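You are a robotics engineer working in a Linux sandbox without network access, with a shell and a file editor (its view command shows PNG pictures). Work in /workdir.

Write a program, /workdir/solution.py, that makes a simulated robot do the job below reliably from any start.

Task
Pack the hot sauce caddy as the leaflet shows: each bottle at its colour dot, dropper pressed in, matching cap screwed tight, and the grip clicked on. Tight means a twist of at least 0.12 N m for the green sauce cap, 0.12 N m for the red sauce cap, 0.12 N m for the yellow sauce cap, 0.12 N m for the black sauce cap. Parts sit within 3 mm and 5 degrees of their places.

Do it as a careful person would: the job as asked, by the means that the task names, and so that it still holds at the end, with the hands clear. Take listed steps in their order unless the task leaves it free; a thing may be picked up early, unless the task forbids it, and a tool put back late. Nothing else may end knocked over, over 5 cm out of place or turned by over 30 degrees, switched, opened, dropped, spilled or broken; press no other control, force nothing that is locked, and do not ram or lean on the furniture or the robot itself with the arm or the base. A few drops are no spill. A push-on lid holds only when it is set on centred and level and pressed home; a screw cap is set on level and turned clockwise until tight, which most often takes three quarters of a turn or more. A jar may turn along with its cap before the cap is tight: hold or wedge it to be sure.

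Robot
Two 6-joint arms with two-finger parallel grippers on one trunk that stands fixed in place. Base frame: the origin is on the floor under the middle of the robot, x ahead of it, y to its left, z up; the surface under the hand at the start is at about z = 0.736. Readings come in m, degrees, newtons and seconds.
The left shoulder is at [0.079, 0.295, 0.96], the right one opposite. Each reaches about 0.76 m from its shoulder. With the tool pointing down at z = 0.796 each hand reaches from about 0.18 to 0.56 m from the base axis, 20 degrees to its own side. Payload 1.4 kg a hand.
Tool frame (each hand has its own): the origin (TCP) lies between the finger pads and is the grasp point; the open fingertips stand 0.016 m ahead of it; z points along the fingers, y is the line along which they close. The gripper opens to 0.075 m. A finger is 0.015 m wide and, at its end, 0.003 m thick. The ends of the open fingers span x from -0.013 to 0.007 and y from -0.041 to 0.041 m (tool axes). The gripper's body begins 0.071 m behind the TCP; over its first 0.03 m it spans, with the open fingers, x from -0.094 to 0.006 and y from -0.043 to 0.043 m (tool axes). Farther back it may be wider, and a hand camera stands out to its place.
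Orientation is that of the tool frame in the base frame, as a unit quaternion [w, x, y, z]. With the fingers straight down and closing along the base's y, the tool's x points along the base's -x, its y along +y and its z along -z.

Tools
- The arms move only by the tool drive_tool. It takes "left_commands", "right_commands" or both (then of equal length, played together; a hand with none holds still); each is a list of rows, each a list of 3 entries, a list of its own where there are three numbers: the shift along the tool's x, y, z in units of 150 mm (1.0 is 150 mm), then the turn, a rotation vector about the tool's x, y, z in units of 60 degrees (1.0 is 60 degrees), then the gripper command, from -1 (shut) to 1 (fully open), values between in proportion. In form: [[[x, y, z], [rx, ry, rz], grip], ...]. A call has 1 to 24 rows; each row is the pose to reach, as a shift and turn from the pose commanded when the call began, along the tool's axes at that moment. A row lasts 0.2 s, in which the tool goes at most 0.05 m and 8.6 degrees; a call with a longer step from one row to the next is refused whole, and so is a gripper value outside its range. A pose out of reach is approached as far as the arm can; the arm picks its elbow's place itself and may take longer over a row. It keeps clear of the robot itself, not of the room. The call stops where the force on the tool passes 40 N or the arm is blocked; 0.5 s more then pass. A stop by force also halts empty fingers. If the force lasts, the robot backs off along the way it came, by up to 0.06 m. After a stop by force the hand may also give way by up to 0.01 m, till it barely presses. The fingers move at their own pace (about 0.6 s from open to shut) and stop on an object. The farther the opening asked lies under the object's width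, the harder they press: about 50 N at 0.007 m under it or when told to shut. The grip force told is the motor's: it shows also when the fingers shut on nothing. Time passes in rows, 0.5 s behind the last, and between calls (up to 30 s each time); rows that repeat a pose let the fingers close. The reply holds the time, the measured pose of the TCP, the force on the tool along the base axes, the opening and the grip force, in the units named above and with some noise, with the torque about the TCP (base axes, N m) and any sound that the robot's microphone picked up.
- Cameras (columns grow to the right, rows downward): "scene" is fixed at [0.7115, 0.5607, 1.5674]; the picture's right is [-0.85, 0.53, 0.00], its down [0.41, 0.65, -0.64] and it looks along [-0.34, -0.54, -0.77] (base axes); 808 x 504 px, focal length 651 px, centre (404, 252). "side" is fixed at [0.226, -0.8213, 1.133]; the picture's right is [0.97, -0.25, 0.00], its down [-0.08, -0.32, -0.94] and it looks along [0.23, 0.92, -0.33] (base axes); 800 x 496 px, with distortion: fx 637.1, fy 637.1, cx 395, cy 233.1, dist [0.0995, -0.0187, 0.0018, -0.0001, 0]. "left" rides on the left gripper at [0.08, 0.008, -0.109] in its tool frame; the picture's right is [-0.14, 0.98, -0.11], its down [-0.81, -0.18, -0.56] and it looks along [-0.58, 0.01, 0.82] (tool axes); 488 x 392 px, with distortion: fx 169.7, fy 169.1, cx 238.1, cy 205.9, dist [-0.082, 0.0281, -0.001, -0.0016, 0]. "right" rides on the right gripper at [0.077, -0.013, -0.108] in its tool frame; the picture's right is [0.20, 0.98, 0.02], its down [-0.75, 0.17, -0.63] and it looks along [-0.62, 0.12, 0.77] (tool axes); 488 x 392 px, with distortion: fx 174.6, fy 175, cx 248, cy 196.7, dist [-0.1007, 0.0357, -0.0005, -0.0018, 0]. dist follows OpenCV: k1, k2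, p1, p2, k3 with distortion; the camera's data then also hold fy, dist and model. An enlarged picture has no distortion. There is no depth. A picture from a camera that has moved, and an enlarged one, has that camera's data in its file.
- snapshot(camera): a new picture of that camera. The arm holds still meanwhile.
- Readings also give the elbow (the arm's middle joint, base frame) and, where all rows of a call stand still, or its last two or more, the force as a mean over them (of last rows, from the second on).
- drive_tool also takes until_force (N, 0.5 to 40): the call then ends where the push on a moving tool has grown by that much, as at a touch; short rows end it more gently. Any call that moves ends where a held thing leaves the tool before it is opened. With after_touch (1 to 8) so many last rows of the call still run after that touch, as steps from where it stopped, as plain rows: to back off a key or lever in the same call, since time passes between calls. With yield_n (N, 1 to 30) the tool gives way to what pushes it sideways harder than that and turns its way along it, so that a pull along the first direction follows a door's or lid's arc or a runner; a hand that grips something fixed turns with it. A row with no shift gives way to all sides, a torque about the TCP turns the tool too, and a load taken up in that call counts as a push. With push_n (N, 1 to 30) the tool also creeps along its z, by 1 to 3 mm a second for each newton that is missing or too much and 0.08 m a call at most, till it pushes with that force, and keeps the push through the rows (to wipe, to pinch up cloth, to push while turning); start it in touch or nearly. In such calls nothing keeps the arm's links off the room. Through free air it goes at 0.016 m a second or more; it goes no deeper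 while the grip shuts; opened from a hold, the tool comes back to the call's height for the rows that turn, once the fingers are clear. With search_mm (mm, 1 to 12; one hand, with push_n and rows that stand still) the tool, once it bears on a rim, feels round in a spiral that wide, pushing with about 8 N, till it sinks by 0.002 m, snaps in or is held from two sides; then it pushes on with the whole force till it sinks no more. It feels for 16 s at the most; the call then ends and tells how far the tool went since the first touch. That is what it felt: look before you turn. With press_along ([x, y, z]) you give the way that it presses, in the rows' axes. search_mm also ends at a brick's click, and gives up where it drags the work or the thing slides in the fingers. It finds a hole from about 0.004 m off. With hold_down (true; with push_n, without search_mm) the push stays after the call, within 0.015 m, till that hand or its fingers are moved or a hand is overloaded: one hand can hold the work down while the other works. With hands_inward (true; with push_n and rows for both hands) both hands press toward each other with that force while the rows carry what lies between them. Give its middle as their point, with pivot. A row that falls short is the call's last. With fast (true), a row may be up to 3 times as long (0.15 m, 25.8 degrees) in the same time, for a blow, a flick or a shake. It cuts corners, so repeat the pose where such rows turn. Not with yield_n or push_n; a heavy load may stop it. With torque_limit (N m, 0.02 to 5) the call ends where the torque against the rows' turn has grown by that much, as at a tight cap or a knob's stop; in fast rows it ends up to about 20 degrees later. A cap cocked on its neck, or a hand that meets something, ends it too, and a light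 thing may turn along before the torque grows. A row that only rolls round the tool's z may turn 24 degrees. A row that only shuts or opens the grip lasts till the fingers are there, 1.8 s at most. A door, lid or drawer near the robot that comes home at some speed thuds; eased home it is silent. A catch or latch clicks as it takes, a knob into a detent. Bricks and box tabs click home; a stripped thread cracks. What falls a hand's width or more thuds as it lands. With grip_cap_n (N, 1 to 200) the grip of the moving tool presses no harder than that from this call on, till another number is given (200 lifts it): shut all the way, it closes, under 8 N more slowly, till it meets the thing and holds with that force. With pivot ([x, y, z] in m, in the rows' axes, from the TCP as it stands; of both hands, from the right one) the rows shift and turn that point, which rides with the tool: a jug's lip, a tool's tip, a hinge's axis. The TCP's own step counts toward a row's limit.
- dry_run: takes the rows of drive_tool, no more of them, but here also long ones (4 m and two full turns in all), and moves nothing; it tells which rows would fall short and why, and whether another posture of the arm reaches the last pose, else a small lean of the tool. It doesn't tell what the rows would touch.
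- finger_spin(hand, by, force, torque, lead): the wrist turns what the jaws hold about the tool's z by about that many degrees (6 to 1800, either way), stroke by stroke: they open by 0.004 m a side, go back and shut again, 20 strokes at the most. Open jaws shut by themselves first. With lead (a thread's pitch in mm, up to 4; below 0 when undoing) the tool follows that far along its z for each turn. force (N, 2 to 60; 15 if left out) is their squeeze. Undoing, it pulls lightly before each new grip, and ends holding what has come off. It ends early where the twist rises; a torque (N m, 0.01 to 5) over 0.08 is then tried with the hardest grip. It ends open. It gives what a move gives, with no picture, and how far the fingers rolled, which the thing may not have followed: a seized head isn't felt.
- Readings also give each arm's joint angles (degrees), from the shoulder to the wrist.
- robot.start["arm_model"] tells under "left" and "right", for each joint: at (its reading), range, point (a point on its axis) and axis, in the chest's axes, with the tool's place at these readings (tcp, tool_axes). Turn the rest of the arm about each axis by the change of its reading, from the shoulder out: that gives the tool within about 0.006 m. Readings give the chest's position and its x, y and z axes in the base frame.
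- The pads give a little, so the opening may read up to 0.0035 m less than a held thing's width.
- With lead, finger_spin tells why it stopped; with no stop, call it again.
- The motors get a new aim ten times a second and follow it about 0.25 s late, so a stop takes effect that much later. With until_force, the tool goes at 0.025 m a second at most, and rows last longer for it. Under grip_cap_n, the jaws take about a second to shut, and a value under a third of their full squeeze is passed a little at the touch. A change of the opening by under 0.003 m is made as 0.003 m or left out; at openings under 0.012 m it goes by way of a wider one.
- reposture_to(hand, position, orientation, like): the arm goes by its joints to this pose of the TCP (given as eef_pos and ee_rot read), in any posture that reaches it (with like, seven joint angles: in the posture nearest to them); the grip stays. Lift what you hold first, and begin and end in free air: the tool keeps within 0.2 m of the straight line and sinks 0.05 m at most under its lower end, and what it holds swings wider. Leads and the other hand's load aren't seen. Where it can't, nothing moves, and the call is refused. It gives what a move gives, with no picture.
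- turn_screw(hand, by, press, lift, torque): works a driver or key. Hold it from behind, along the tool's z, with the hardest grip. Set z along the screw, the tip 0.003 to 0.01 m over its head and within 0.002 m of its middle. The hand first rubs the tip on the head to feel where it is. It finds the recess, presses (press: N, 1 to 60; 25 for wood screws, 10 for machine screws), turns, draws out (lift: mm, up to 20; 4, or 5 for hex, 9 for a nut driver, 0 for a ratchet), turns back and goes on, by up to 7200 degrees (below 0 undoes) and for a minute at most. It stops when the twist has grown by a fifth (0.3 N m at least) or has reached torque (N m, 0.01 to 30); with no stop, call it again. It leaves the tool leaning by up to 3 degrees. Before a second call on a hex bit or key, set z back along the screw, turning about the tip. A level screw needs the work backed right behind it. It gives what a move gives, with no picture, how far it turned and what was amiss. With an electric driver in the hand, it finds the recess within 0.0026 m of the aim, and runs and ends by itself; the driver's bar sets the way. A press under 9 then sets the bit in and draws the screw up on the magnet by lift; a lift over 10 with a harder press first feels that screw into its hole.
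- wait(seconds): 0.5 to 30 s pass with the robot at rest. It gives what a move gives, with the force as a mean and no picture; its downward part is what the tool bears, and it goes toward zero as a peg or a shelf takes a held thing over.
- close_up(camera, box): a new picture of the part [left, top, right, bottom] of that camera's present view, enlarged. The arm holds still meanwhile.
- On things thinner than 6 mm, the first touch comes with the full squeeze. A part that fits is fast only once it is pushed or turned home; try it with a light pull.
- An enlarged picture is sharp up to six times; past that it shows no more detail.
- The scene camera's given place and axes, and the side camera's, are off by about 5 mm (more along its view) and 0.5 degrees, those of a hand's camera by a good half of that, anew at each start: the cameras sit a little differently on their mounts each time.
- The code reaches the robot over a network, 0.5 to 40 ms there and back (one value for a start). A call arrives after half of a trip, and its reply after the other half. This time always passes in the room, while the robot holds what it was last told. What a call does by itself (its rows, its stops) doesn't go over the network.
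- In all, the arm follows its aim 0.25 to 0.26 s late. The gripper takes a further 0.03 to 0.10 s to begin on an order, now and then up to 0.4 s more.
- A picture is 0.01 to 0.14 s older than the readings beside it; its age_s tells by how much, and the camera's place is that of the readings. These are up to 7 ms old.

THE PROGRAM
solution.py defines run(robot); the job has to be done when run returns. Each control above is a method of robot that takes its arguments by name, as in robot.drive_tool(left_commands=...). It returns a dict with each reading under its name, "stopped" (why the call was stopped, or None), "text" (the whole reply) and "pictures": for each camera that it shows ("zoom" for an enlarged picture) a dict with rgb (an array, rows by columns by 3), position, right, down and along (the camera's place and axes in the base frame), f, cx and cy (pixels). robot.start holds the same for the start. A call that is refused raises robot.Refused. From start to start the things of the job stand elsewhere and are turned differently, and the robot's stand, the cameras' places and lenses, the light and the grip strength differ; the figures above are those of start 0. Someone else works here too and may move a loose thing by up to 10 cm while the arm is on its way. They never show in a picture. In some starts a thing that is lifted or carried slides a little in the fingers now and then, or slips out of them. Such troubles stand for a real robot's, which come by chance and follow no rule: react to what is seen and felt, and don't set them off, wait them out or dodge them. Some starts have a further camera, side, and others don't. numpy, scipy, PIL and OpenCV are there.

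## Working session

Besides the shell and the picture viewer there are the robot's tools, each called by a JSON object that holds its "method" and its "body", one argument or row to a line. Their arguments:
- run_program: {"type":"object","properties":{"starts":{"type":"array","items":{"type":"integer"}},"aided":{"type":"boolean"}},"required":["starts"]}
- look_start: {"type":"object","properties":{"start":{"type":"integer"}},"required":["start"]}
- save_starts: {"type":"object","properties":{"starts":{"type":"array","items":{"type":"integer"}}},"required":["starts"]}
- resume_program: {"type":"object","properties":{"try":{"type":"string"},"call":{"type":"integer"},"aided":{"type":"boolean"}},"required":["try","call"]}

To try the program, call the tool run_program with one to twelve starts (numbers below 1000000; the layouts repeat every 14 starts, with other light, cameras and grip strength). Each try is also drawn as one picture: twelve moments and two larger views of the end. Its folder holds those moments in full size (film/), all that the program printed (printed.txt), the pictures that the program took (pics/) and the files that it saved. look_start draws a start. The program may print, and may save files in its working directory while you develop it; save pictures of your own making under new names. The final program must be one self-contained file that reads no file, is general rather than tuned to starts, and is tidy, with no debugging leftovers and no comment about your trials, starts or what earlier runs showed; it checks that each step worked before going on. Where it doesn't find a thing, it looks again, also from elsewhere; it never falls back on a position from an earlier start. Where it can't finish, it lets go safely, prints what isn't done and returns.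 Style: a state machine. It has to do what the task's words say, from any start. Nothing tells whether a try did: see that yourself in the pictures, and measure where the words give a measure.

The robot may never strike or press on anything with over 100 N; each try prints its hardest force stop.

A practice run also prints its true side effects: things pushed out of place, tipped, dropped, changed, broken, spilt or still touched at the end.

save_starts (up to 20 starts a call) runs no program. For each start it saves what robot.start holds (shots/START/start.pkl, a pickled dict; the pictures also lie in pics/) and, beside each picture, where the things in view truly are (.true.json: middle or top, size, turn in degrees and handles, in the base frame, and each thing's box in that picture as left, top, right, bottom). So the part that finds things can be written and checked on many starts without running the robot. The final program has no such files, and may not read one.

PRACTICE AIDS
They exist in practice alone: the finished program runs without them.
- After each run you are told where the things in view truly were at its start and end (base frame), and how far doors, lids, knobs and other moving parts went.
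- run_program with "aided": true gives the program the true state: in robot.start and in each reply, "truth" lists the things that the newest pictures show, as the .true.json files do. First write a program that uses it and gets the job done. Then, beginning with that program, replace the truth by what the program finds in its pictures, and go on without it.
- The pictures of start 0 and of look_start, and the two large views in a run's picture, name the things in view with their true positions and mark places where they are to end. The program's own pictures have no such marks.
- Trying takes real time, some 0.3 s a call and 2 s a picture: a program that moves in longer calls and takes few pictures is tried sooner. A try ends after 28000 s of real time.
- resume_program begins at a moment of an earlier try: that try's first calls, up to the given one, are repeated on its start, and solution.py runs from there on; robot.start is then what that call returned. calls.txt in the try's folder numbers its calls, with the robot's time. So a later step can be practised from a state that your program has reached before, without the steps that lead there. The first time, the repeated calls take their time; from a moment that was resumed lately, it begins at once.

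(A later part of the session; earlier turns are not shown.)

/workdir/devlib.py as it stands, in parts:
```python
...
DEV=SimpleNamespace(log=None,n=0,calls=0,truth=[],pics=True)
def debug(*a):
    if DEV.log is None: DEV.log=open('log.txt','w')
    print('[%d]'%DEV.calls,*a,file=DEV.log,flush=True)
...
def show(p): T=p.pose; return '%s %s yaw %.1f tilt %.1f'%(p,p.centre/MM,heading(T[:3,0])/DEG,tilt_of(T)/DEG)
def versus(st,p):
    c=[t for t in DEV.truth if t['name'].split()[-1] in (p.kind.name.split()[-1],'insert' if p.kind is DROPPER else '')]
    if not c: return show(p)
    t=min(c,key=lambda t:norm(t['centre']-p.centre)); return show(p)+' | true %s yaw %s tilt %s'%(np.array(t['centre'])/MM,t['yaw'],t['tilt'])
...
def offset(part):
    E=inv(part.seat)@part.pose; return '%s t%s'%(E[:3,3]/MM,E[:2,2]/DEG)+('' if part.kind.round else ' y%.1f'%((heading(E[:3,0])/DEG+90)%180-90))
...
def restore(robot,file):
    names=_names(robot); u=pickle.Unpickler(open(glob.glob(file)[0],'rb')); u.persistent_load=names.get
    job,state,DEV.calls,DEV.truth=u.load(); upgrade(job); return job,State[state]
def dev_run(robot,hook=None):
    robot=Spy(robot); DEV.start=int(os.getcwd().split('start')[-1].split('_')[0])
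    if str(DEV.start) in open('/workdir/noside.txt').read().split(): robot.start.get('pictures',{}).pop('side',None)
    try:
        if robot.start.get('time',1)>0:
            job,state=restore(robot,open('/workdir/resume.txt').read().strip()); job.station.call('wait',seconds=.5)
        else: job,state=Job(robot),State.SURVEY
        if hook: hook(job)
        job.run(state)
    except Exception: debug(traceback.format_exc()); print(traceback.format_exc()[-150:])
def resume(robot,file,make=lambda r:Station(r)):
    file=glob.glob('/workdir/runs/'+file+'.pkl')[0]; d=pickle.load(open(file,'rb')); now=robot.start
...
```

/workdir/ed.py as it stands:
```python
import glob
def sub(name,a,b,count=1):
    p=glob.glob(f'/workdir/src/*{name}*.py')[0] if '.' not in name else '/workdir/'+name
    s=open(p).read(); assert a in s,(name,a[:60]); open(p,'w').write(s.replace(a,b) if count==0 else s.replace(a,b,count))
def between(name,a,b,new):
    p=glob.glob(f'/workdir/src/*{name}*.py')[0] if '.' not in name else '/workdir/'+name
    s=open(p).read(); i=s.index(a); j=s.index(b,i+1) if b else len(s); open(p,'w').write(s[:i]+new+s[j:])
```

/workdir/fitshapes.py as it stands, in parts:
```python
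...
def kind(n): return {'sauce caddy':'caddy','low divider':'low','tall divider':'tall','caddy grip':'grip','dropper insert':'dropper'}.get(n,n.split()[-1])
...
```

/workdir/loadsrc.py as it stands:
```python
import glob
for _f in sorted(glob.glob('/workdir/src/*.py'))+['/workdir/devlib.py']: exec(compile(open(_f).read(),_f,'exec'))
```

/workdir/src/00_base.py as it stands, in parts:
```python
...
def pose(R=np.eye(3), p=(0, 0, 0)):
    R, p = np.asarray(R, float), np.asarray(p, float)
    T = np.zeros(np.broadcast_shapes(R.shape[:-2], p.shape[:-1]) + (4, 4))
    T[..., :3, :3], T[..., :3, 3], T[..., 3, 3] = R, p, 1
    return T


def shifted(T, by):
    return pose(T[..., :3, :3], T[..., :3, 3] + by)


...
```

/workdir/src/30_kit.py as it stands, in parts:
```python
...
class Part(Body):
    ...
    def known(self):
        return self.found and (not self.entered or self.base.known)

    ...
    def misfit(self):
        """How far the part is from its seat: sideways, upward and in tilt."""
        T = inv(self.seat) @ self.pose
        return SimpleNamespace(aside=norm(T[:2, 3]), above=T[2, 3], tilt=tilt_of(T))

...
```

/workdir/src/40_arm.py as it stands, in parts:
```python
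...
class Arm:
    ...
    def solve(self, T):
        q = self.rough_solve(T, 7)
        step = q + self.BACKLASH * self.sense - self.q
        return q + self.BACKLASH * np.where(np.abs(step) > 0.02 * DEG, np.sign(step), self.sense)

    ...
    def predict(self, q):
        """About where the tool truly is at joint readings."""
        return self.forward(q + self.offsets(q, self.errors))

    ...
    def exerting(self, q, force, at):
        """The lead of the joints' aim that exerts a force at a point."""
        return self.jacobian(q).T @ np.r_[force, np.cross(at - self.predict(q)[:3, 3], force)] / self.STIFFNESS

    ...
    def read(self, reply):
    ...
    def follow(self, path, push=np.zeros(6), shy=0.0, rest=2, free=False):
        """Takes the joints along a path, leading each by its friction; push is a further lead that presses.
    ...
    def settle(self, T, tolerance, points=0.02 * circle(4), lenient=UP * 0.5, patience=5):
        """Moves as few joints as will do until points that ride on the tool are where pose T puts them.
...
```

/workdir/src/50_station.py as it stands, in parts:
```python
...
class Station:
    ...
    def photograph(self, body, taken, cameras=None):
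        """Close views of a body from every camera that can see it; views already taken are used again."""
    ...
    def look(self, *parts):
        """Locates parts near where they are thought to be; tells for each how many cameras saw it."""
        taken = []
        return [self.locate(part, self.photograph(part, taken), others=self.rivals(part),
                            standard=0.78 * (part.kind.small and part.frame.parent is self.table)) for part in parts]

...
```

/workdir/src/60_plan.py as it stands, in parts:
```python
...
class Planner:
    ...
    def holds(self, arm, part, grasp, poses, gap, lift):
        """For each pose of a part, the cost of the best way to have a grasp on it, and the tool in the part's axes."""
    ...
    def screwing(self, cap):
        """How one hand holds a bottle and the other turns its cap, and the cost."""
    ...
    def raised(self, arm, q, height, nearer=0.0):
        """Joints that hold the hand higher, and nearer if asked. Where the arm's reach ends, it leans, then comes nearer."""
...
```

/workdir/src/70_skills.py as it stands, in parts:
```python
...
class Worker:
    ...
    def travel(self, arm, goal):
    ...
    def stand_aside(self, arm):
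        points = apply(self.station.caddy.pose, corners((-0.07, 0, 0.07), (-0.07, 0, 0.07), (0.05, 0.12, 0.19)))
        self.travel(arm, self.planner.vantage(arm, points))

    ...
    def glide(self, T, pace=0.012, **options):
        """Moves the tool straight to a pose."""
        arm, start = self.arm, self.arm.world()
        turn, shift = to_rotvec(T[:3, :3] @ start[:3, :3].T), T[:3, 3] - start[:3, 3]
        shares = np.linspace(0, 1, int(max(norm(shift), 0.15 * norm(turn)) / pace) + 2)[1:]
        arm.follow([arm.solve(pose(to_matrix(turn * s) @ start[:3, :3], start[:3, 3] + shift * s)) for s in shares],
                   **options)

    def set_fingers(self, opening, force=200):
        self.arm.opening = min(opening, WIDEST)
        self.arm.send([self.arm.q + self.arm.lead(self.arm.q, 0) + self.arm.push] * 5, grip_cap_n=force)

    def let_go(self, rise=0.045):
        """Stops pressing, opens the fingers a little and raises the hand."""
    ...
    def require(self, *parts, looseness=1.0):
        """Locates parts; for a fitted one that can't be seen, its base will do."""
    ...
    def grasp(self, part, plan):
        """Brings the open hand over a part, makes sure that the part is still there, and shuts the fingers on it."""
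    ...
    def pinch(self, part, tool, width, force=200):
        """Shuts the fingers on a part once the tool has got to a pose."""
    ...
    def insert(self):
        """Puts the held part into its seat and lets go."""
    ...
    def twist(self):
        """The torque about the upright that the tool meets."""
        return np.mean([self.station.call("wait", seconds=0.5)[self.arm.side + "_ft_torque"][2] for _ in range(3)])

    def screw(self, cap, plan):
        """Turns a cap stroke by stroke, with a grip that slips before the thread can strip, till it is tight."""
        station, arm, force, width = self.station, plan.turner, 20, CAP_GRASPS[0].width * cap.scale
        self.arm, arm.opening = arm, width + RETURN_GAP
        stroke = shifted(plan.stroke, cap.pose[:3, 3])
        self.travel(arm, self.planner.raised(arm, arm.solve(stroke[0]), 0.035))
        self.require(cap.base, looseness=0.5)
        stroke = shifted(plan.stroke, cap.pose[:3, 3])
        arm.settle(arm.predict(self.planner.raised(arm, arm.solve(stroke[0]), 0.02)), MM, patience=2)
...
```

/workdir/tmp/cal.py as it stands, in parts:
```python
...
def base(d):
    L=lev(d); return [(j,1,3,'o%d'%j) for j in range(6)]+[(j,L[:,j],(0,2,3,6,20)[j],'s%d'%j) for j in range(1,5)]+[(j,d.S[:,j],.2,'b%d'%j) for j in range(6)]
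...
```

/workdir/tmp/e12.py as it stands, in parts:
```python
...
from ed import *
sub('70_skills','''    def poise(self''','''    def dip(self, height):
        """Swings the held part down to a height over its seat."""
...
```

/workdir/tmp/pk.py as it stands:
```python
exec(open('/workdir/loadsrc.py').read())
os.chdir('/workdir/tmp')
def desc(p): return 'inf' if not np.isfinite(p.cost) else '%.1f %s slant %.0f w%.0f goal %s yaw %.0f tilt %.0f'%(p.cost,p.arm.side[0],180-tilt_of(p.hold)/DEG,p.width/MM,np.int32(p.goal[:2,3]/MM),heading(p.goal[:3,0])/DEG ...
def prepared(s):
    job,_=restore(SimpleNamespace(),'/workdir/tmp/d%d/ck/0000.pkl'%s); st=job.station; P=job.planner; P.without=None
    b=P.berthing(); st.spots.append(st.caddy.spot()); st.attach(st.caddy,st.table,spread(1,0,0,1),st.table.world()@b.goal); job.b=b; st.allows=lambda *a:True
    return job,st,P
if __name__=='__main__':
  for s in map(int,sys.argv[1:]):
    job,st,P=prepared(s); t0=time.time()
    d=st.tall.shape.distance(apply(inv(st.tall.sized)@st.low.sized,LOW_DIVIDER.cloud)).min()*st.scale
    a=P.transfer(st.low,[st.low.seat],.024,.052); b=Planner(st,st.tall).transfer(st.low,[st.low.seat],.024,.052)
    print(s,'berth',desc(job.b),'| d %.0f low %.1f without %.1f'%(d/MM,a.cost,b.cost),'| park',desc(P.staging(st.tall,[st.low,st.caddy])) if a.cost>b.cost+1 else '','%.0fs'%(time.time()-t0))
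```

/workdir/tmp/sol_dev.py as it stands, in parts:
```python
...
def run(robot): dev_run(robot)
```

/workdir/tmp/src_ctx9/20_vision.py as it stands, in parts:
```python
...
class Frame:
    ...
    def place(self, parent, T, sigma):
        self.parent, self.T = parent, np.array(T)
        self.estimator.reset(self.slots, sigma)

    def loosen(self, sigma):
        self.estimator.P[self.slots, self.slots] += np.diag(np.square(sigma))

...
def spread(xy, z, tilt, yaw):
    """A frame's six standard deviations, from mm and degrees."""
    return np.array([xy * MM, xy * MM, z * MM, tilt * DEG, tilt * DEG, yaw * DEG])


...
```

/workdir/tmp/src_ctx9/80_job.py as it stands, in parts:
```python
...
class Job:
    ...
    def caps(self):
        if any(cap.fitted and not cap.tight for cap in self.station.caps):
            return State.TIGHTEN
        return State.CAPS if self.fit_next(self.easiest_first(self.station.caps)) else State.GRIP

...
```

```bash
cd /workdir && grep -h -E "\] stroke|screwing" runs/043_start24/log.txt | cut -c1-110 | awk '/screwing/{if(n)print "   n="n"\n"a"\n"b"\n"c; print; n=0; next}{n++; a=b; b=c; c=$0} END{print "   n="n"\n"a"\n"b"\n"c}'; for r in runs/043_*; do grep -B1 -h -E "STATE BOTTLES" $r/log.txt >/dev/null; grep -h -E "\] stroke|screwing" $r/log.txt | sed 's/.*force \([0-9]*\) twist \([-0-9.]*\).*/\1:\2/' | awk '/screwing/{if(n)printf "n=%d %s %s %s | ",n,a,b,c; n=0; next}{n++; a=b; b=c; c=$0} END{print "n="n,a,b,c}'; done
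```

```text
[1122] screwing green cap right cost 9.3 slant 28 stroke 50
   n=18
[1393] stroke [ 0.0 -0.0 -5.4] t[ 0.2 -0.0] force 32 twist 0.07 idle 0.05 gap 27.0 [-1.3 -2.9  6.7]  true [419
[1406] stroke [ 0.0 -0.0 -5.9] t[ 0.1 -0.0] force 36 twist 0.14 idle 0.05 gap 27.0 [-1.8 -3.3  6.3]  true [419
[1418] stroke [ 0.0 -0.0 -6.3] t[ 0.1 -0.0] force 40 twist 0.43 idle 0.05 gap 26.6 [-1.3 -3.1  5.9]  true [419
[1565] screwing red cap right cost 11.7 slant 28 stroke 30
   n=29
[1950] stroke [-0.0 -0.1 -6.1] t[0.1 0.0] force 48 twist 0.04 idle 0.05 gap 26.6 [2.2 3.2 6.9]  true [353.0 12
[1963] stroke [-0.0 -0.1 -6.4] t[0.1 0.1] force 52 twist 0.08 idle 0.05 gap 26.6 [3.1 3.9 6.2]  true [353.0 12
[1977] stroke [-0.0 -0.1 -6.6] t[0.0 0.0] force 56 twist 0.38 idle 0.05 gap 27.0 [3.0 2.9 6.5]  true [352.0 12
[2250] screwing yellow cap left cost 7.4 slant 14 stroke 60
   n=15
[2413] stroke [-0.0 -0.0 -5.3] t[-0.1  0.1] force 28 twist -0.01 idle 0.04 gap 27.0 [-1.3  1.6  7.8]  true [41
[2424] stroke [-0.0 -0.0 -5.8] t[-0.1  0.1] force 32 twist 0.06 idle 0.04 gap 27.0 [-2.6  1.3  7.7]  true [415
[2436] stroke [-0.0 -0.0 -6.3] t[-0.1  0.1] force 36 twist 0.29 idle 0.04 gap 27.0 [-2.7  1.3  6.8]  true [415
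[2642] screwing black cap left cost 8.4 slant 0 stroke 40
   n=22
[2841] stroke [-0.0  0.0 -5.8] t[-0.0 -0.1] force 40 twist 0.02 idle 0.04 gap 26.6 [ 1.4 -1.6  7.2]  true [356
[2849] stroke [-0.0  0.0 -6.1] t[-0.0 -0.1] force 44 twist 0.00 idle 0.04 gap 26.6 [ 1.5 -1.4  7.0]  true [356
[2859] stroke [-0.0  0.0 -6.6] t[-0.1 -0.1] force 48 twist 0.39 idle 0.04 gap 26.6 [ 0.7 -2.0  6.8]  true [355
n=10 20:0.03 24:0.17 28:0.39 | n=10 24:0.04 28:0.20 32:0.23 | n=10 20:-0.02 24:0.17 28:0.28 | n=11 20:0.01 24:0.21 28:0.25
n=9 20:0.02 24:0.02 28:0.37 | n=10 20:0.01 24:0.06 28:0.37 | n=12 24:0.08 28:0.21 32:0.27 | n=12 20:0.04 24:0.14 28:0.26
n=17 24:0.07 28:-0.01 32:0.56 | n=10 20:-0.01 24:0.22 28:0.40 | n=12 24:0.03 28:0.22 32:0.66 | n=11 24:0.02 28:0.11 32:0.29
n=   
n=10 28:0.20 32:0.18 36:0.32 | n=12 20:0.06 24:0.03 28:0.35 | n=10 20:0.00 24:0.17 28:0.49 | n=19 28:0.21 32:0.20 36:0.58
n=13 24:0.05 28:0.03 32:0.24 | n=17 32:0.04 36:0.15 40:0.67 | n=8 20:0.04 20:0.00 24:0.27 | n=17 40:0.04 44:0.20 48:0.67
n=18 32:0.07 36:0.14 40:0.43 | n=29 48:0.04 52:0.08 56:0.38 | n=15 28:-0.01 32:0.06 36:0.29 | n=22 40:0.02 44:0.00 48:0.39
n=15 28:0.04 32:0.07 36:0.30 | n=10 28:0.04 32:0.15 36:0.24 | n=12 28:0.04 32:-0.03 36:0.31 | n=14 32:0.06 36:0.02 40:0.43
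```

```bash
cd /workdir; cat runs/04[13]_*/log.txt | grep TEXT | sed 's/^\[[0-9]*\] //; s/[0-9.]\+/N/g' | sort | uniq -c | sort -rn | cut -c1-200 | head -20
```

```text
    209 TEXT every row is in reach
     77 TEXT heard: snap
      8 TEXT right hand would fall short: row N, N, N, N, N, N, N (row N: the arm would meet the other arm; short by N m and N degrees; another posture of the arm reaches the last pose)
      4 TEXT stopped in row N (left hand): the held thing left the tool; the commanded pose is now the measured one
      4 TEXT right hand would fall short: row N, N, N, N, N, N, N, N, N, N, N, N, N, N, N, N, N, N, N (row N: the arm would meet the other arm; short by N m and N degrees; no clear posture reaches the
      4 TEXT right hand would fall short: row N, N, N, N, N, N, N, N, N (row N: the arm would meet the other arm; short by N m and N degrees; no clear posture reaches the last pose from here; it does 
      3 TEXT left hand would fall short: row N, N, N, N, N, N, N, N, N, N, N, N (row N: the arm would meet the other arm; short by N m and N degrees; another posture of the arm reaches the last pose)
      3 TEXT left hand would fall short: row N, N, N, N, N, N, N, N, N, N (row N: the arm would meet the other arm; short by N m and N degrees; another posture of the arm reaches the last pose)
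      2 TEXT right hand would fall short: row N, N, N, N, N, N, N, N, N, N, N, N, N, N, N, N, N, N, N (row N: the arm would meet the other arm; short by N m and N degrees; no clear posture reaches the
      2 TEXT right hand would fall short: row N, N, N, N, N, N, N, N, N, N, N, N, N, N, N, N, N, N (row N: the arm would meet the other arm; short by N m and N degrees; no clear posture reaches the la
      2 TEXT right hand would fall short: row N, N, N, N, N, N, N, N, N, N, N, N, N, N, N, N, N, N (row N: the arm would meet the other arm; short by N m and N degrees; no clear posture reaches the la
      2 TEXT right hand would fall short: row N, N, N, N, N, N, N, N, N, N, N, N, N, N (row N: the arm would meet the other arm; short by N m and N degrees; no clear posture reaches the last pose from
      2 TEXT right hand would fall short: row N, N, N, N, N, N, N, N, N, N (row N: the arm would meet the other arm; short by N m and N degrees; no clear posture reaches the last pose from here; it do
      2 TEXT right hand would fall short: row N, N, N, N, N, N, N, N, N, N (row N: the arm would meet the other arm; short by N m and N degrees; no clear posture reaches the last pose from here)
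      2 TEXT right hand would fall short: row N, N, N, N, N, N, N, N, N (row N: the arm would meet the other arm; short by N m and N degrees; no clear posture reaches the last pose from here)
      2 TEXT right hand would fall short: row N, N, N, N, N, N, N, N (row N: the arm would meet the other arm; short by N m and N degrees; no clear posture reaches the last pose from here; it does wit
      2 TEXT right hand would fall short: row N, N, N, N, N, N, N, N (row N: the arm would meet the other arm; short by N m and N degrees; no clear posture reaches the last pose from here; it does wit
      2 TEXT right hand would fall short: row N, N, N, N, N, N, N, N (row N: the arm would meet the other arm; short by N m and N degrees; no clear posture reaches the last pose from here)
      2 TEXT right hand would fall short: row N, N, N, N, N (row N: the arm would meet the other arm; short by N m and N degrees; no clear posture reaches the last pose from here; it does with the too
      2 TEXT right hand out of reach, approached as far as the arm can: row N (row N: the arm would meet the other arm; short by N m and N degrees)
```

```bash
cd /workdir && cat > tmp/e13.py <<'E'
import sys; sys.path.insert(0,'/workdir')
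from ed import *
between('70_skills','    def screw(',None,'''    def turn_cap(self, cap, stroke, idle, pieces):
        """Makes a stroke, pressing down, and feels the twist after each piece of it; tells whether the cap is tight."""
        arm = self.arm
        for path in np.array_split([arm.solve(T) for T in stroke], pieces):
            arm.follow(path, [arm.exerting(q, -8 * UP, cap.centre) for q in path])
            debug("stroke", offset(cap), "twist %.2f idle %.2f gap %.1f" % (arm.torque[2] - idle, idle, arm.gap / MM), arm.force, versus(self.station, cap).split("|")[-1], versus(self.station, cap.base).split("|")[-1])  # DEV
            if arm.torque[2] - idle > 0.7 * TIGHT and self.twist() - idle > TIGHT:
                return True
        return False

    def screw(self, cap, plan):
        """Turns a cap stroke by stroke till it is tight: with a light grip at first, and in short pieces at the end."""
        station, arm, force, width = self.station, plan.turner, 20, CAP_GRASPS[0].width * cap.scale
        self.arm, arm.opening = arm, width + RETURN_GAP
        self.travel(arm, self.planner.raised(arm, arm.solve(shifted(plan.stroke[0], cap.pose[:3, 3])), 0.035))
        self.require(cap.base, looseness=0.5)
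        stroke = shifted(plan.stroke, cap.pose[:3, 3])
        arm.settle(arm.predict(self.planner.raised(arm, arm.solve(stroke[0]), 0.02)), MM, patience=2)
        self.glide(stroke[0], 0.006, free=True)
        arm.settle(stroke[0], 0.8 * MM, patience=2)
        arm.follow([arm.solve(T) for T in stroke])
        idle = self.twist()
        for _ in range(int(1500 * DEG / STROKE_STEP / (len(stroke) - 1))):
            arm.follow([arm.solve(T) for T in stroke[::-1]], free=True)
            cap.frame.loosen(spread(0.1, 0.8, 0.1, 0))
            cap.base.frame.loosen(spread(0.7, 0, 0.2, 0))
            station.look(cap)
            stroke = shifted(plan.stroke, cap.pose[:3, 3])
            down = cap.misfit().above < (SCREWED_DOWN + 1.5 - cap.place[2]) * MM * cap.scale
            force += 5 * down
            self.pinch(cap, stroke[0], width, force)
            cap.tight = self.turn_cap(cap, stroke, idle, len(stroke) // 3 if down else 1) and down
            arm.follow([arm.q] * 2, rest=0)
            self.set_fingers(width + RETURN_GAP)
            if cap.tight:
                cap.place[2] = SCREWED_DOWN
                break
        self.let_go()
        self.stand_aside(arm)
''')
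sub('devlib.py','''        job.run(state)
''','''        job.run(state)
        if os.path.exists('/workdir/tmp/after%d.py'%DEV.start): exec(open('/workdir/tmp/after%d.py'%DEV.start).read(),dict(globals(),job=job))
''')
E
python tmp/e13.py; cat > tmp/after28.py <<'E'
st,w=job.station,job.worker
for n,cap in enumerate(st.caps[:3]):
    plan=job.planner.screwing(cap); w.grasp(cap.base,plan); arm=w.arm=plan.turner; width=CAP_GRASPS[0].width*cap.scale; arm.opening=width+RETURN_GAP
    S=shifted(plan.stroke,cap.pose[:3,3])[::(-1 if n==0 else 1)]
    w.travel(arm,job.planner.raised(arm,arm.solve(S[0]),.035)); w.require(cap.base); S=shifted(plan.stroke,cap.pose[:3,3])[::(-1 if n==0 else 1)]
    w.glide(S[0],.006,free=True)
    for k in range((1,2,4)[n]):
        w.pinch(cap,S[0],width,(200,25,200)[n]); out=[]
        for T in S:
            q=arm.solve(T); arm.follow([q],arm.exerting(q,-4*UP,cap.centre)); tw=w.twist(); st.photograph(cap,[],[st.cameras['scene']])
            y=lambda p:float(versus(st,p).split('yaw')[-1].split()[0]); out.append('%.2f/%.0f'%(tw,(y(cap)-y(cap.base))%360))
        debug('EXP',cap,*out); arm.follow([arm.q]*2,rest=0); w.set_fingers(width+RETURN_GAP); arm.follow([arm.solve(T) for T in S[::-1]],free=True)
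    w.let_go(); w.stand_aside(arm); w.arm=plan.arm; w.let_go()
E
echo "19 33" > flip.txt; echo "17 19 22 23 27 29 31 34 36" > noside.txt
```

```text
(no output)
```

{"method": "run_program", "body": {
  "starts": [19,28,29,31,33,34],
  "aided": true
}}

```text
start 19: the program ran to its end; ended at 2071 s after 2339 calls; force stops 0; side effects: none; picture: runs/044_start19/film.png
truly, at the start (base frame, m): sauce caddy middle [0.528, 0.037, 0.775], turned -79.0 degrees; low divider middle [0.516, -0.196, 0.78], turned 98.0 degrees; tall divider middle [0.567, -0.187, 0.849], turned 105.0 degrees; green sauce bottle middle [0.658, 0.291, 0.829], turned -67.0 degrees; red sauce bottle middle [0.581, 0.171, 0.829], turned 149.0 degrees; yellow sauce bottle middle [0.67, 0.166, 0.829], turned -131.0 degrees; black sauce bottle middle [0.528, 0.265, 0.829], turned 100.0 degrees; caddy grip middle [0.45, -0.224, 0.769], turned -115.0 degrees; dropper insert middle [0.561, -0.096, 0.765], turned 110.0 degrees; green sauce cap middle [0.358, 0.242, 0.76], turned -93.0 degrees; dropper insert middle [0.49, -0.34, 0.755], turned -64.0 degrees; red sauce cap middle [0.444, 0.432, 0.762], turned 7.0 degrees; dropper insert middle [0.487, -0.277, 0.765], turned -160.0 degrees; yellow sauce cap middle [0.455, 0.217, 0.772], turned -51.0 degrees; dropper insert middle [0.356, -0.258, 0.765], turned -99.0 degrees; black sauce cap middle [0.398, 0.281, 0.772], turned -123.0 degrees
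truly, at the end (base frame, m): sauce caddy middle [0.392, 0.002, 0.775], turned 0.0 degrees; low divider middle [0.391, 0.002, 0.777], turned -90.0 degrees; tall divider middle [0.391, 0.003, 0.846], turned 180.0 degrees; green sauce bottle middle [0.358, -0.028, 0.826], turned -43.0 degrees; red sauce bottle middle [0.425, -0.025, 0.826], turned 108.0 degrees; yellow sauce bottle middle [0.359, 0.031, 0.826], turned 166.0 degrees; black sauce bottle middle [0.423, 0.031, 0.826], turned 86.0 degrees; caddy grip middle [0.391, 0.005, 0.939], turned 180.0 degrees; dropper insert middle [0.423, 0.031, 0.902], turned 89.0 degrees; green sauce cap middle [0.358, -0.028, 0.899], turned -131.0 degrees; dropper insert middle [0.425, -0.025, 0.902], turned -25.0 degrees; red sauce cap middle [0.425, -0.025, 0.899], turned 40.0 degrees; dropper insert middle [0.359, 0.031, 0.902], turned -146.0 degrees; yellow sauce cap middle [0.359, 0.031, 0.899], turned 25.0 degrees; dropper insert middle [0.358, -0.028, 0.902], turned -141.0 degrees; black sauce cap middle [0.423, 0.031, 0.899], turned -131.0 degrees
BOTTLES: the black bottle isn't where it was
TIGHTEN: the hands can't get at the black cap
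TIGHTEN: something holds the right hand back
The caddy is packed.

start 28: the program ran to its end; ended at 1743 s after 2026 calls; force stops 0; side effects: none; picture: runs/044_start28/film.png
truly, at the start (base frame, m): sauce caddy middle [0.558, 0.03, 0.762], turned -17.0 degrees; low divider middle [0.569, -0.201, 0.767], turned 104.0 degrees; tall divider middle [0.617, -0.18, 0.829], turned 103.0 degrees; green sauce bottle middle [0.445, 0.283, 0.811], turned 23.0 degrees; red sauce bottle middle [0.43, 0.204, 0.811], turned 142.0 degrees; yellow sauce bottle middle [0.557, 0.163, 0.811], turned -61.0 degrees; black sauce bottle middle [0.575, 0.261, 0.811], turned 97.0 degrees; caddy grip middle [0.489, -0.159, 0.756], turned -138.0 degrees; dropper insert middle [0.422, -0.325, 0.744], turned -19.0 degrees; green sauce cap middle [0.352, 0.278, 0.76], turned -94.0 degrees; dropper insert middle [0.383, -0.287, 0.744], turned -66.0 degrees; red sauce cap middle [0.381, 0.375, 0.75], turned -63.0 degrees; dropper insert middle [0.552, -0.295, 0.753], turned -171.0 degrees; yellow sauce cap middle [0.368, 0.182, 0.76], turned -41.0 degrees; dropper insert middle [0.598, -0.323, 0.744], turned 120.0 degrees; black sauce cap middle [0.338, 0.138, 0.76], turned -128.0 degrees
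truly, at the end (base frame, m): sauce caddy middle [0.388, 0.0, 0.762], turned 0.0 degrees; low divider middle [0.388, 0.0, 0.764], turned -90.0 degrees; tall divider middle [0.388, 0.0, 0.826], turned -180.0 degrees; green sauce bottle middle [0.361, -0.025, 0.808], turned -82.0 degrees; red sauce bottle middle [0.416, -0.025, 0.808], turned 103.0 degrees; yellow sauce bottle middle [0.358, 0.026, 0.808], turned -114.0 degrees; black sauce bottle middle [0.417, 0.026, 0.808], turned -3.0 degrees; caddy grip middle [0.388, 0.001, 0.909], turned -179.0 degrees; dropper insert middle [0.361, -0.025, 0.876], turned -25.0 degrees; green sauce cap middle [0.361, -0.025, 0.874], turned -100.0 degrees; dropper insert middle [0.358, 0.026, 0.876], turned 58.0 degrees; red sauce cap middle [0.416, -0.025, 0.874], turned -75.0 degrees; dropper insert middle [0.417, 0.026, 0.876], turned -130.0 degrees; yellow sauce cap middle [0.358, 0.026, 0.874], turned 6.0 degrees; dropper insert middle [0.416, -0.025, 0.876], turned 154.0 degrees; black sauce cap middle [0.417, 0.026, 0.874], turned -39.0 degrees
The caddy is packed.
kills.py", line 93, in grasp
    self.engage(plan.arm)
                ^^^^^^^^
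AttributeError: 'types.SimpleNamespace' object has no attribute 'arm'

start 29: the program ran to its end; ended at 2138 s after 2315 calls; force stops 0; side effects: none; picture: runs/044_start29/film.png
truly, at the start (base frame, m): sauce caddy middle [0.594, -0.051, 0.766], turned -94.0 degrees; low divider middle [0.541, -0.249, 0.772], turned 77.0 degrees; tall divider middle [0.581, -0.276, 0.833], turned 76.0 degrees; green sauce bottle middle [0.49, 0.128, 0.815], turned 137.0 degrees; red sauce bottle middle [0.619, 0.187, 0.815], turned 132.0 degrees; yellow sauce bottle middle [0.468, 0.243, 0.815], turned -8.0 degrees; black sauce bottle middle [0.568, 0.28, 0.815], turned -179.0 degrees; caddy grip middle [0.475, -0.194, 0.761], turned 161.0 degrees; dropper insert middle [0.474, -0.31, 0.758], turned -35.0 degrees; green sauce cap middle [0.374, 0.137, 0.765], turned -177.0 degrees; dropper insert middle [0.608, -0.377, 0.75], turned -142.0 degrees; red sauce cap middle [0.37, 0.292, 0.765], turned -127.0 degrees; dropper insert middle [0.509, -0.399, 0.749], turned -166.0 degrees; yellow sauce cap middle [0.413, 0.105, 0.765], turned -81.0 degrees; dropper insert middle [0.38, -0.298, 0.758], turned 72.0 degrees; black sauce cap middle [0.433, 0.195, 0.765], turned 97.0 degrees
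truly, at the end (base frame, m): sauce caddy middle [0.387, -0.024, 0.766], turned 1.0 degrees; low divider middle [0.387, -0.024, 0.769], turned 91.0 degrees; tall divider middle [0.387, -0.024, 0.83], turned -179.0 degrees; green sauce bottle middle [0.357, -0.051, 0.812], turned 54.0 degrees; red sauce bottle middle [0.416, -0.051, 0.812], turned 149.0 degrees; yellow sauce bottle middle [0.358, 0.002, 0.812], turned -73.0 degrees; black sauce bottle middle [0.416, 0.001, 0.812], turned 86.0 degrees; caddy grip middle [0.475, -0.194, 0.761], turned 161.0 degrees; dropper insert middle [0.416, -0.051, 0.88], turned -66.0 degrees; green sauce cap middle [0.357, -0.051, 0.877], turned 172.0 degrees; red sauce cap middle [0.416, -0.051, 0.877], turned -144.0 degrees; dropper insert middle [0.357, -0.051, 0.88], turned 109.0 degrees; yellow sauce cap middle [0.358, 0.002, 0.877], turned -69.0 degrees; dropper insert middle [0.358, 0.002, 0.88], turned 95.0 degrees; black sauce cap middle [0.416, 0.001, 0.877], turned -135.0 degrees; bottle board middle [0.495, 0.202, 0.745], turned -81.0 degrees
DROPPERS: the fingers missed the dropper
GRIP: no hand can move the grip as it seems to lie
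GRIP: no hand can move the grip as it seems to lie
GRIP: no hand can move the grip as it seems to lie
GRIP: no hand can move the grip as it seems to lie
GRIP: no hand can move the grip as it seems to lie
GRIP: no hand can move the grip as it seems to lie
GRIP: no hand can move the grip as it seems to lie
GRIP: no hand can move the grip as it seems to lie
GRIP: no hand can move the grip as it seems to lie
GRIP: no hand can move the grip as it seems to lie
GRIP: the grip has been tried too often
Not done: grip

start 31: the program ran to its end; ended at 2207 s after 2279 calls; force stops 0; side effects: none; picture: runs/044_start31/film.png
truly, at the start (base frame, m): sauce caddy middle [0.524, 0.031, 0.76], turned -26.0 degrees; low divider middle [0.524, -0.172, 0.766], turned 81.0 degrees; tall divider middle [0.569, -0.164, 0.828], turned 83.0 degrees; green sauce bottle middle [0.513, 0.287, 0.81], turned 59.0 degrees; red sauce bottle middle [0.624, 0.279, 0.81], turned 135.0 degrees; yellow sauce bottle middle [0.584, 0.231, 0.81], turned 77.0 degrees; black sauce bottle middle [0.488, 0.204, 0.81], turned -177.0 degrees; caddy grip middle [0.452, -0.077, 0.755], turned 142.0 degrees; dropper insert middle [0.442, -0.253, 0.752], turned 44.0 degrees; green sauce cap middle [0.398, 0.306, 0.758], turned 20.0 degrees; dropper insert middle [0.364, -0.094, 0.742], turned 77.0 degrees; red sauce cap middle [0.483, 0.474, 0.748], turned 124.0 degrees; dropper insert middle [0.535, -0.289, 0.742], turned -43.0 degrees; yellow sauce cap middle [0.42, 0.226, 0.758], turned 83.0 degrees; dropper insert middle [0.633, -0.229, 0.742], turned 44.0 degrees; black sauce cap middle [0.413, 0.268, 0.758], turned -89.0 degrees
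truly, at the end (base frame, m): sauce caddy middle [0.399, 0.053, 0.76], turned -1.0 degrees; low divider middle [0.398, 0.053, 0.763], turned 89.0 degrees; tall divider middle [0.398, 0.053, 0.825], turned 179.0 degrees; green sauce bottle middle [0.369, 0.028, 0.807], turned -99.0 degrees; red sauce bottle middle [0.426, 0.025, 0.807], turned 172.0 degrees; yellow sauce bottle middle [0.37, 0.08, 0.807], turned 4.0 degrees; black sauce bottle middle [0.429, 0.079, 0.807], turned -93.0 degrees; caddy grip middle [0.398, 0.053, 0.91], turned 179.0 degrees; dropper insert middle [0.429, 0.079, 0.876], turned 40.0 degrees; green sauce cap middle [0.369, 0.028, 0.874], turned -54.0 degrees; dropper insert middle [0.37, 0.08, 0.876], turned 65.0 degrees; red sauce cap middle [0.426, 0.025, 0.874], turned 13.0 degrees; dropper insert middle [0.369, 0.028, 0.876], turned 0.0 degrees; yellow sauce cap middle [0.37, 0.08, 0.874], turned -16.0 degrees; dropper insert middle [0.426, 0.025, 0.876], turned 73.0 degrees; black sauce cap middle [0.429, 0.079, 0.874], turned -156.0 degrees
BOTTLES: the black bottle isn't where it was
The caddy is packed.

start 33: the program ran to its end; ended at 1979 s after 2105 calls; force stops 0; side effects: none; picture: runs/044_start33/film.png
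truly, at the start (base frame, m): sauce caddy middle [0.528, 0.037, 0.775], turned -79.0 degrees; low divider middle [0.516, -0.196, 0.78], turned 98.0 degrees; tall divider middle [0.567, -0.186, 0.849], turned 105.0 degrees; green sauce bottle middle [0.658, 0.291, 0.829], turned -67.0 degrees; red sauce bottle middle [0.581, 0.171, 0.829], turned 149.0 degrees; yellow sauce bottle middle [0.67, 0.166, 0.829], turned -131.0 degrees; black sauce bottle middle [0.528, 0.265, 0.829], turned 100.0 degrees; caddy grip middle [0.45, -0.224, 0.769], turned -115.0 degrees; dropper insert middle [0.561, -0.096, 0.765], turned 110.0 degrees; green sauce cap middle [0.358, 0.242, 0.76], turned -93.0 degrees; dropper insert middle [0.49, -0.34, 0.755], turned -64.0 degrees; red sauce cap middle [0.444, 0.432, 0.762], turned 7.0 degrees; dropper insert middle [0.487, -0.277, 0.765], turned -160.0 degrees; yellow sauce cap middle [0.455, 0.217, 0.772], turned -51.0 degrees; dropper insert middle [0.356, -0.258, 0.765], turned -99.0 degrees; black sauce cap middle [0.398, 0.281, 0.772], turned -123.0 degrees
truly, at the end (base frame, m): sauce caddy middle [0.391, 0.004, 0.775], turned 0.0 degrees; low divider middle [0.39, 0.003, 0.777], turned -90.0 degrees; tall divider middle [0.39, 0.004, 0.846], turned 180.0 degrees; green sauce bottle middle [0.36, -0.027, 0.826], turned -44.0 degrees; red sauce bottle middle [0.424, -0.027, 0.826], turned 90.0 degrees; yellow sauce bottle middle [0.358, 0.031, 0.826], turned 167.0 degrees; black sauce bottle middle [0.424, 0.033, 0.826], turned 166.0 degrees; caddy grip middle [0.45, -0.224, 0.769], turned -115.0 degrees; dropper insert middle [0.424, 0.033, 0.902], turned 133.0 degrees; green sauce cap middle [0.37, 0.287, 0.761], turned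 172.0 degrees; dropper insert middle [0.424, -0.027, 0.902], turned -30.0 degrees; red sauce cap middle [0.424, -0.027, 0.899], turned 33.0 degrees; dropper insert middle [0.358, 0.031, 0.902], turned -105.0 degrees; yellow sauce cap middle [0.358, 0.031, 0.899], turned 12.0 degrees; dropper insert middle [0.36, -0.027, 0.902], turned -135.0 degrees; black sauce cap middle [0.424, 0.033, 0.899], turned 31.0 degrees
CAPS: the green cap isn't where it was
CAPS: something holds the left hand back
CAPS: the green cap isn't where it was
CAPS: the fingers missed the green cap
CAPS: something holds the left hand back
CAPS: the green cap isn't where it was
CAPS: the green cap isn't where it was
CAPS: the green cap isn't where it was
CAPS: the green cap isn't where it was
CAPS: the green cap isn't where it was
CAPS: the green cap has been tried too often
Not done: grip, green cap

start 34: the program ran to its end; ended at 2045 s after 2151 calls; force stops 0; side effects: none; picture: runs/044_start34/film.png
truly, at the start (base frame, m): sauce caddy middle [0.584, 0.091, 0.762], turned 101.0 degrees; low divider middle [0.542, -0.19, 0.767], turned 82.0 degrees; tall divider middle [0.628, -0.196, 0.829], turned 80.0 degrees; green sauce bottle middle [0.582, 0.273, 0.812], turned -27.0 degrees; red sauce bottle middle [0.433, 0.301, 0.812], turned 50.0 degrees; yellow sauce bottle middle [0.543, 0.209, 0.812], turned -117.0 degrees; black sauce bottle middle [0.539, 0.327, 0.812], turned -50.0 degrees; caddy grip middle [0.471, -0.155, 0.757], turned 97.0 degrees; dropper insert middle [0.561, -0.281, 0.754], turned -30.0 degrees; green sauce cap middle [0.346, 0.244, 0.761], turned -27.0 degrees; dropper insert middle [0.505, -0.305, 0.744], turned -103.0 degrees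; red sauce cap middle [0.346, 0.406, 0.75], turned 47.0 degrees; dropper insert middle [0.409, -0.173, 0.754], turned -115.0 degrees; yellow sauce cap middle [0.37, 0.155, 0.761], turned -82.0 degrees; dropper insert middle [0.478, -0.236, 0.754], turned 75.0 degrees; black sauce cap middle [0.356, 0.206, 0.761], turned -115.0 degrees
truly, at the end (base frame, m): sauce caddy middle [0.389, 0.021, 0.762], turned 1.0 degrees; low divider middle [0.388, 0.021, 0.764], turned 91.0 degrees; tall divider middle [0.389, 0.021, 0.826], turned -179.0 degrees; green sauce bottle middle [0.36, -0.005, 0.808], turned 101.0 degrees; red sauce bottle middle [0.419, -0.005, 0.808], turned -32.0 degrees; yellow sauce bottle middle [0.36, 0.047, 0.808], turned 178.0 degrees; black sauce bottle middle [0.417, 0.049, 0.808], turned 17.0 degrees; caddy grip middle [0.389, 0.021, 0.909], turned 1.0 degrees; green sauce cap middle [0.36, -0.005, 0.874], turned 45.0 degrees; dropper insert middle [0.36, -0.005, 0.876], turned -151.0 degrees; red sauce cap middle [0.419, -0.005, 0.874], turned 48.0 degrees; dropper insert middle [0.419, -0.005, 0.876], turned -78.0 degrees; yellow sauce cap middle [0.36, 0.047, 0.874], turned -40.0 degrees; dropper insert middle [0.417, 0.049, 0.876], turned 63.0 degrees; black sauce cap middle [0.417, 0.049, 0.874], turned -17.0 degrees; bottle board middle [0.453, 0.262, 0.741], turned -69.0 degrees
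BOTTLES: the black bottle isn't where it was
GRIP: the grip isn't where it was
The caddy is packed.
```

```bash
cd /workdir && grep -i "grip" runs/044_start29/log.txt | head -30 | cut -c1-200; for s in 19 31 34; do grep -B6 -A3 -m1 "TROUBLE BOTTLES" runs/044_start$s/log.txt | cut -c1-220; grep -m2 "found black bottle" runs/044_start$s/log.txt | cut -c1-150; done
```

```text
[55] candidate grip 0.37 [ 475.5 -194.0  750.1]
[58]   fit grip x2 2 #24 le 0.96/1.0 d0.1 #25 ri 0.96/1.0 d0.2 #26 sc 1.00/1.0 d0.1
[61] mouth grip tilt 1
[61] mouth grip tilt 89 0.95
[61] mouth grip tilt 179 0.91 0.96 0.94
[61] mouth grip tilt 91 0.89
[61] found grip [ 475.5 -193.9  761.0] yaw -19.3 tilt 0.8 | true [ 475.0 -194.0  761.0] yaw 161.0 tilt 0
[128]   fit grip x2 0 #77 le 0.91/0.8 d0.2 #78 ri 0.93/0.8 d0.2 #79 sc 0.99/1.0 d0.1
[693]   fit grip x2 3 #322 le 0.92/0.3 d0.3 #323 ri 0.97/1.0 d0.5 #324 sc 1.00/1.0 d0.1
[1818] fetch grip direct inf plan inf
[1818] TROUBLE GRIP no hand can move the grip as it seems to lie
[1859] candidate grip 0.20 [ 482.5 -196.0  748.5]
[1861]   fit grip x2 9 #724 ri 0.96/1.0 d7.4 #725 sc 1.00/1.0 d7.5
[1863] mouth grip tilt 1
[1863] mouth grip tilt 89
[1863] mouth grip tilt 179 0.94 0.95
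[1863] mouth grip tilt 91 0.90
[1863] found grip [ 475.6 -194.5  761.3] yaw -19.3 tilt 1.0 | true [ 475.0 -194.0  761.0] yaw 161.0 tilt 0
[1863] fetch grip direct inf plan inf
[1863] TROUBLE GRIP no hand can move the grip as it seems to lie
[1909] candidate grip 0.18 [ 481.0 -192.5  741.9]
[1911]   fit grip x2 11 #729 ri 0.98/0.7 d9.7 #730 sc 0.99/0.7 d9.7
[1913] mouth grip tilt 1
[1913] mouth grip tilt 89
[1913] mouth grip tilt 179 0.94 0.94
[1913] mouth grip tilt 91 0.91
[1913] found grip [ 475.3 -194.2  760.3] yaw -19.2 tilt 1.0 | true [ 475.0 -194.0  761.0] yaw 161.0 tilt 0
[1913] fetch grip direct inf plan inf
[1913] TROUBLE GRIP no hand can move the grip as it seems to lie
[1954] candidate grip 0.22 [ 481.0 -196.0  749.6]
[385] route left cost 0.22 [15.3 17.6] 1 [0 1]
[388]   fit black bottle x2 0 #179 sc 0.89/0.3 d0.1
[392]   settle [1.5 1.0 0.4]
[393] grasp black bottle [421.7  33.4 825.9] yaw -121.0 tilt 0.3 | true [421.0  34.0 826.0] yaw 168.0 tilt 0 gap 23.1 of 23.5
[395]   fit black bottle x2 0 
[396]   fit black bottle x2 0 
[396] TROUBLE BOTTLES the black bottle isn't where it was
[396] STATE RECOVER t 256 cpu 40 mb 465
[398] regain right  [ 0.0  0.0  0.1 -0.1 -0.1  0.0]
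[402] route right cost 0.09 [30.0 30.0] 1 [0 1]
[48] found black bottle [528.8 264.4 828.5] yaw 173.7 tilt 0.2 | true [528.0 265.0 829.0] yaw 100.0 tilt 0
[353]   fit black bottle x2 2 #171 le 0.88/0.3 d0.1 #172 sc 0.82/0.2 d0.3
[353] line_up [ 0.7 -1.1 48.0] t[-0.1  0.2] black bottle [427.6  79.0 856.2] yaw 119.3 tilt 0.3 | true [430.0  78.0 855.0] yaw -49.0 tilt 1 || caddy [397.5  53.8 761.5] yaw -0.7 tilt 0.1 | true [399.0  52.0 760.0] yaw -1
[354] peck 0 [-1.9  0.1 41.2] t[ 0.8 -0.1] of 45.7 [-1.2  0.8 -1.7]
[358]   fit caddy x2 1 #173 le 0.92/0.5 d0.7 #174 ri 0.92/0.6 d0.0 #175 sc 0.95/0.7 d0.0
[358]   fit black bottle x2 0 
[358]   fit black bottle x2 0 
[358] TROUBLE BOTTLES the black bottle isn't where it was
[358] STATE RECOVER t 217 cpu 40 mb 461
[360] regain right  [ 0.1  0.0 -0.0 -0.0 -0.0 -0.0]
[364] route right cost 0.10 [30.0 30.0] 1 [0 1]
[52] found black bottle [486.0 206.0 811.2] yaw -8.9 tilt 0.2 | true [488.0 204.0 810.0] yaw -177.0 tilt 0
[359] route left cost 0.60 [17.9 18.6] 11 [ 0 15  1]
[363]   fit black bottle x2 0 #163 sc 0.82/0.2 d0.2
[370]   settle [1.5 1.2 1.1 1.2 1.2 0.5]
[371] grasp black bottle [419.8  44.4 809.2] yaw -119.5 tilt 0.4 | true [420.0  45.0 808.0] yaw -164.0 tilt 0 gap 20.5 of 21.2
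[373]   fit black bottle x2 0 
[374]   fit black bottle x2 0 
[374] TROUBLE BOTTLES the black bottle isn't where it was
[374] STATE RECOVER t 282 cpu 32 mb 482
[376] regain right  [ 0.0  0.1 -0.1  0.0 -0.1 -0.1]
[380] route right cost 0.09 [30.0 30.0] 1 [0 1]
[49] found black bottle [539.4 324.9 812.7] yaw -6.1 tilt 0.2 | true [539.0 327.0 812.0] yaw -50.0 tilt 0
```

```bash
cd /workdir && cat tmp/why.py; cat > tmp/t13.py <<'E'
import sys; sys.argv=sys.argv[:1]; exec(open('/workdir/tmp/pk.py').read())
job,_=restore(SimpleNamespace(),'/workdir/runs/044_start29/ck/1863.pkl'); st=job.station; P=job.planner; p=st.grip; p.found=True
for k in st.known(): print(show(k),k.entered,k.fitted)
a=st.arms[1]
print([ '%.0f'%P.holds(a,p,g,[p.pose],TAKING_GAP,.024)[0][0] for g in p.kind.grasps])
print([ '%.0f'%P.holds(a,p,g,[p.seat],LEAVING_GAP,.016)[0][0] for g in p.kind.grasps])
E
python tmp/t13.py
```

```text
import sys; A=sys.argv[1:]; sys.argv=sys.argv[:1]
exec(open('/workdir/tmp/pk.py').read())
def load(run,call):
    f=[f for f in sorted(glob.glob('/workdir/runs/%s/ck/*'%run)) if int(f[-8:-4])<=call][-1]
    job,_=restore(SimpleNamespace(),f); job.station.allows=lambda *a:True; return job,job.station,job.planner
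def why(st,P,p,grasps=None):
  for a in st.arms:
    for g in grasps or p.kind.grasps:
        T=p.pose@p.kind.turns@g.tool(p.scale); q=a.rough_solve(np.stack([T,lifted(T,p.kind.rise)])); s=a.slack(q).min(0); op=min(g.width*p.scale+TAKING_GAP,WIDEST)
        if s.max()<-6*DEG or T[0,2,2]>0: continue
        rows=[]
        for k in np.flatnonzero(s>-6*DEG):
            pts=a.hand_cloud(q[:,k],op); loc=apply(inv(T[k]),pts[0]); m=np.interp(norm(loc[:,::2]),(.02,.07),(0,.004)); best=(9,)
            for o in P.obstacles(a,[p])+[None]:
                d=((o.shape.distance(apply(inv(o.sized),pts.reshape(-1,3))).reshape(2,-1) if o else pts[...,2]-st.level)-m).min(0)
                best=min(best,(d.min(),str(o)[:12],tuple(np.int32(loc[d.argmin()]/MM).tolist())))
            rows.append((min(s[k]/DEG,best[0]/MM),s[k]/DEG,best,q[0,k]/DEG))
        r=max(rows,key=lambda r:r[0]); print(a.side[0],'w%.0f sl%.0f slack %.1f room %.1f'%(g.width/MM,g.slant/DEG,r[1],r[2][0]/MM),*r[2][1:],np.int32(r[3]))
if __name__=='__main__' and A:
    job,st,P=load(A[0],int(A[1])); p=[p for p in st.parts if str(p).endswith(A[2]) and not p.fitted][0]; print(versus(st,p),'level',st.level,'scale',st.scale); print(show(st.boards[0]),show(st.leaflet),st.arms[1].slide@st.arms[1].errors/MM,st.arms[1].errors[:6]/DEG)
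    why(st,P,p,p.kind.grasps[:10])
    cv2.imwrite('a.png',topview(st,p))
caddy [387.4 -24.0 766.1] yaw -179.3 tilt 0.0 False True
green bottle [357.5 -50.6 811.9] yaw -179.3 tilt 0.0 True True
red bottle [416.7 -50.6 811.9] yaw -179.3 tilt 0.0 True True
yellow bottle [358.1   2.2 811.9] yaw -179.3 tilt 0.0 True True
black bottle [416.3   2.1 811.9] yaw -179.3 tilt 0.0 True True
tall divider [387.1 -24.2 829.5] yaw -179.3 tilt 0.1 True True
low divider [387.4 -24.0 768.4] yaw -89.3 tilt 0.0 True True
grip [ 475.6 -194.5  761.3] yaw -19.3 tilt 1.0 False False
green cap [357.6 -50.8 877.5] yaw -179.3 tilt 0.2 True True
red cap [417.0 -50.7 877.4] yaw -179.3 tilt 0.3 True True
yellow cap [357.8   2.0 877.5] yaw -179.3 tilt 0.4 True True
black cap [416.0   2.2 877.5] yaw -179.3 tilt 0.5 True True
parts board [ 478.7 -263.6  752.4] yaw 76.6 tilt 0.0 False False
board [495.8 201.5 745.1] yaw 9.0 tilt 0.0 False False
leaflet [ 583.7 -627.5  872.4] yaw 53.8 tilt 0.0 False False
dropper [357.6 -50.6 879.5] yaw -179.3 tilt 0.0 True True
dropper [416.7 -50.6 879.4] yaw -179.3 tilt 0.0 True True
dropper [358.2   2.2 879.4] yaw -179.3 tilt 0.0 True True
dropper [416.3   2.1 879.4] yaw -179.3 tilt 0.0 True True
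['inf', 'inf', 'inf', 'inf', 'inf', 'inf', 'inf', 'inf', 'inf', 'inf', 'inf', 'inf', 'inf', 'inf', 'inf', 'inf', 'inf', 'inf', 'inf', 'inf', 'inf', 'inf', 'inf', 'inf', 'inf', 'inf', 'inf', 'inf', 'inf', 'inf', 'inf', 'inf', 'inf', 'inf', 'inf', 'inf', 'inf', 'inf', 'inf', 'inf', 'inf', 'inf', 'inf', 'inf', 'inf', 'inf', 'inf', 'inf', 'inf', 'inf', 'inf', 'inf', 'inf', 'inf', 'inf', 'inf', 'inf', 'inf', 'inf', 'inf', 'inf', 'inf', 'inf', 'inf']
['inf', 'inf', 'inf', '1', '1', '1', '1', '1', '1', '1', 'inf', 'inf', 'inf', 'inf', 'inf', 'inf', 'inf', 'inf', 'inf', 'inf', 'inf', 'inf', 'inf', 'inf', 'inf', 'inf', 'inf', 'inf', '1', '1', '1', '1', '1', '1', '1', '1', '1', '1', 'inf', 'inf', 'inf', 'inf', 'inf', 'inf', 'inf', 'inf', 'inf', 'inf', 'inf', 'inf', 'inf', 'inf', 'inf', 'inf', 'inf', 'inf', 'inf', 'inf', 'inf', 'inf', 'inf', 'inf', 'inf', 'inf']
```

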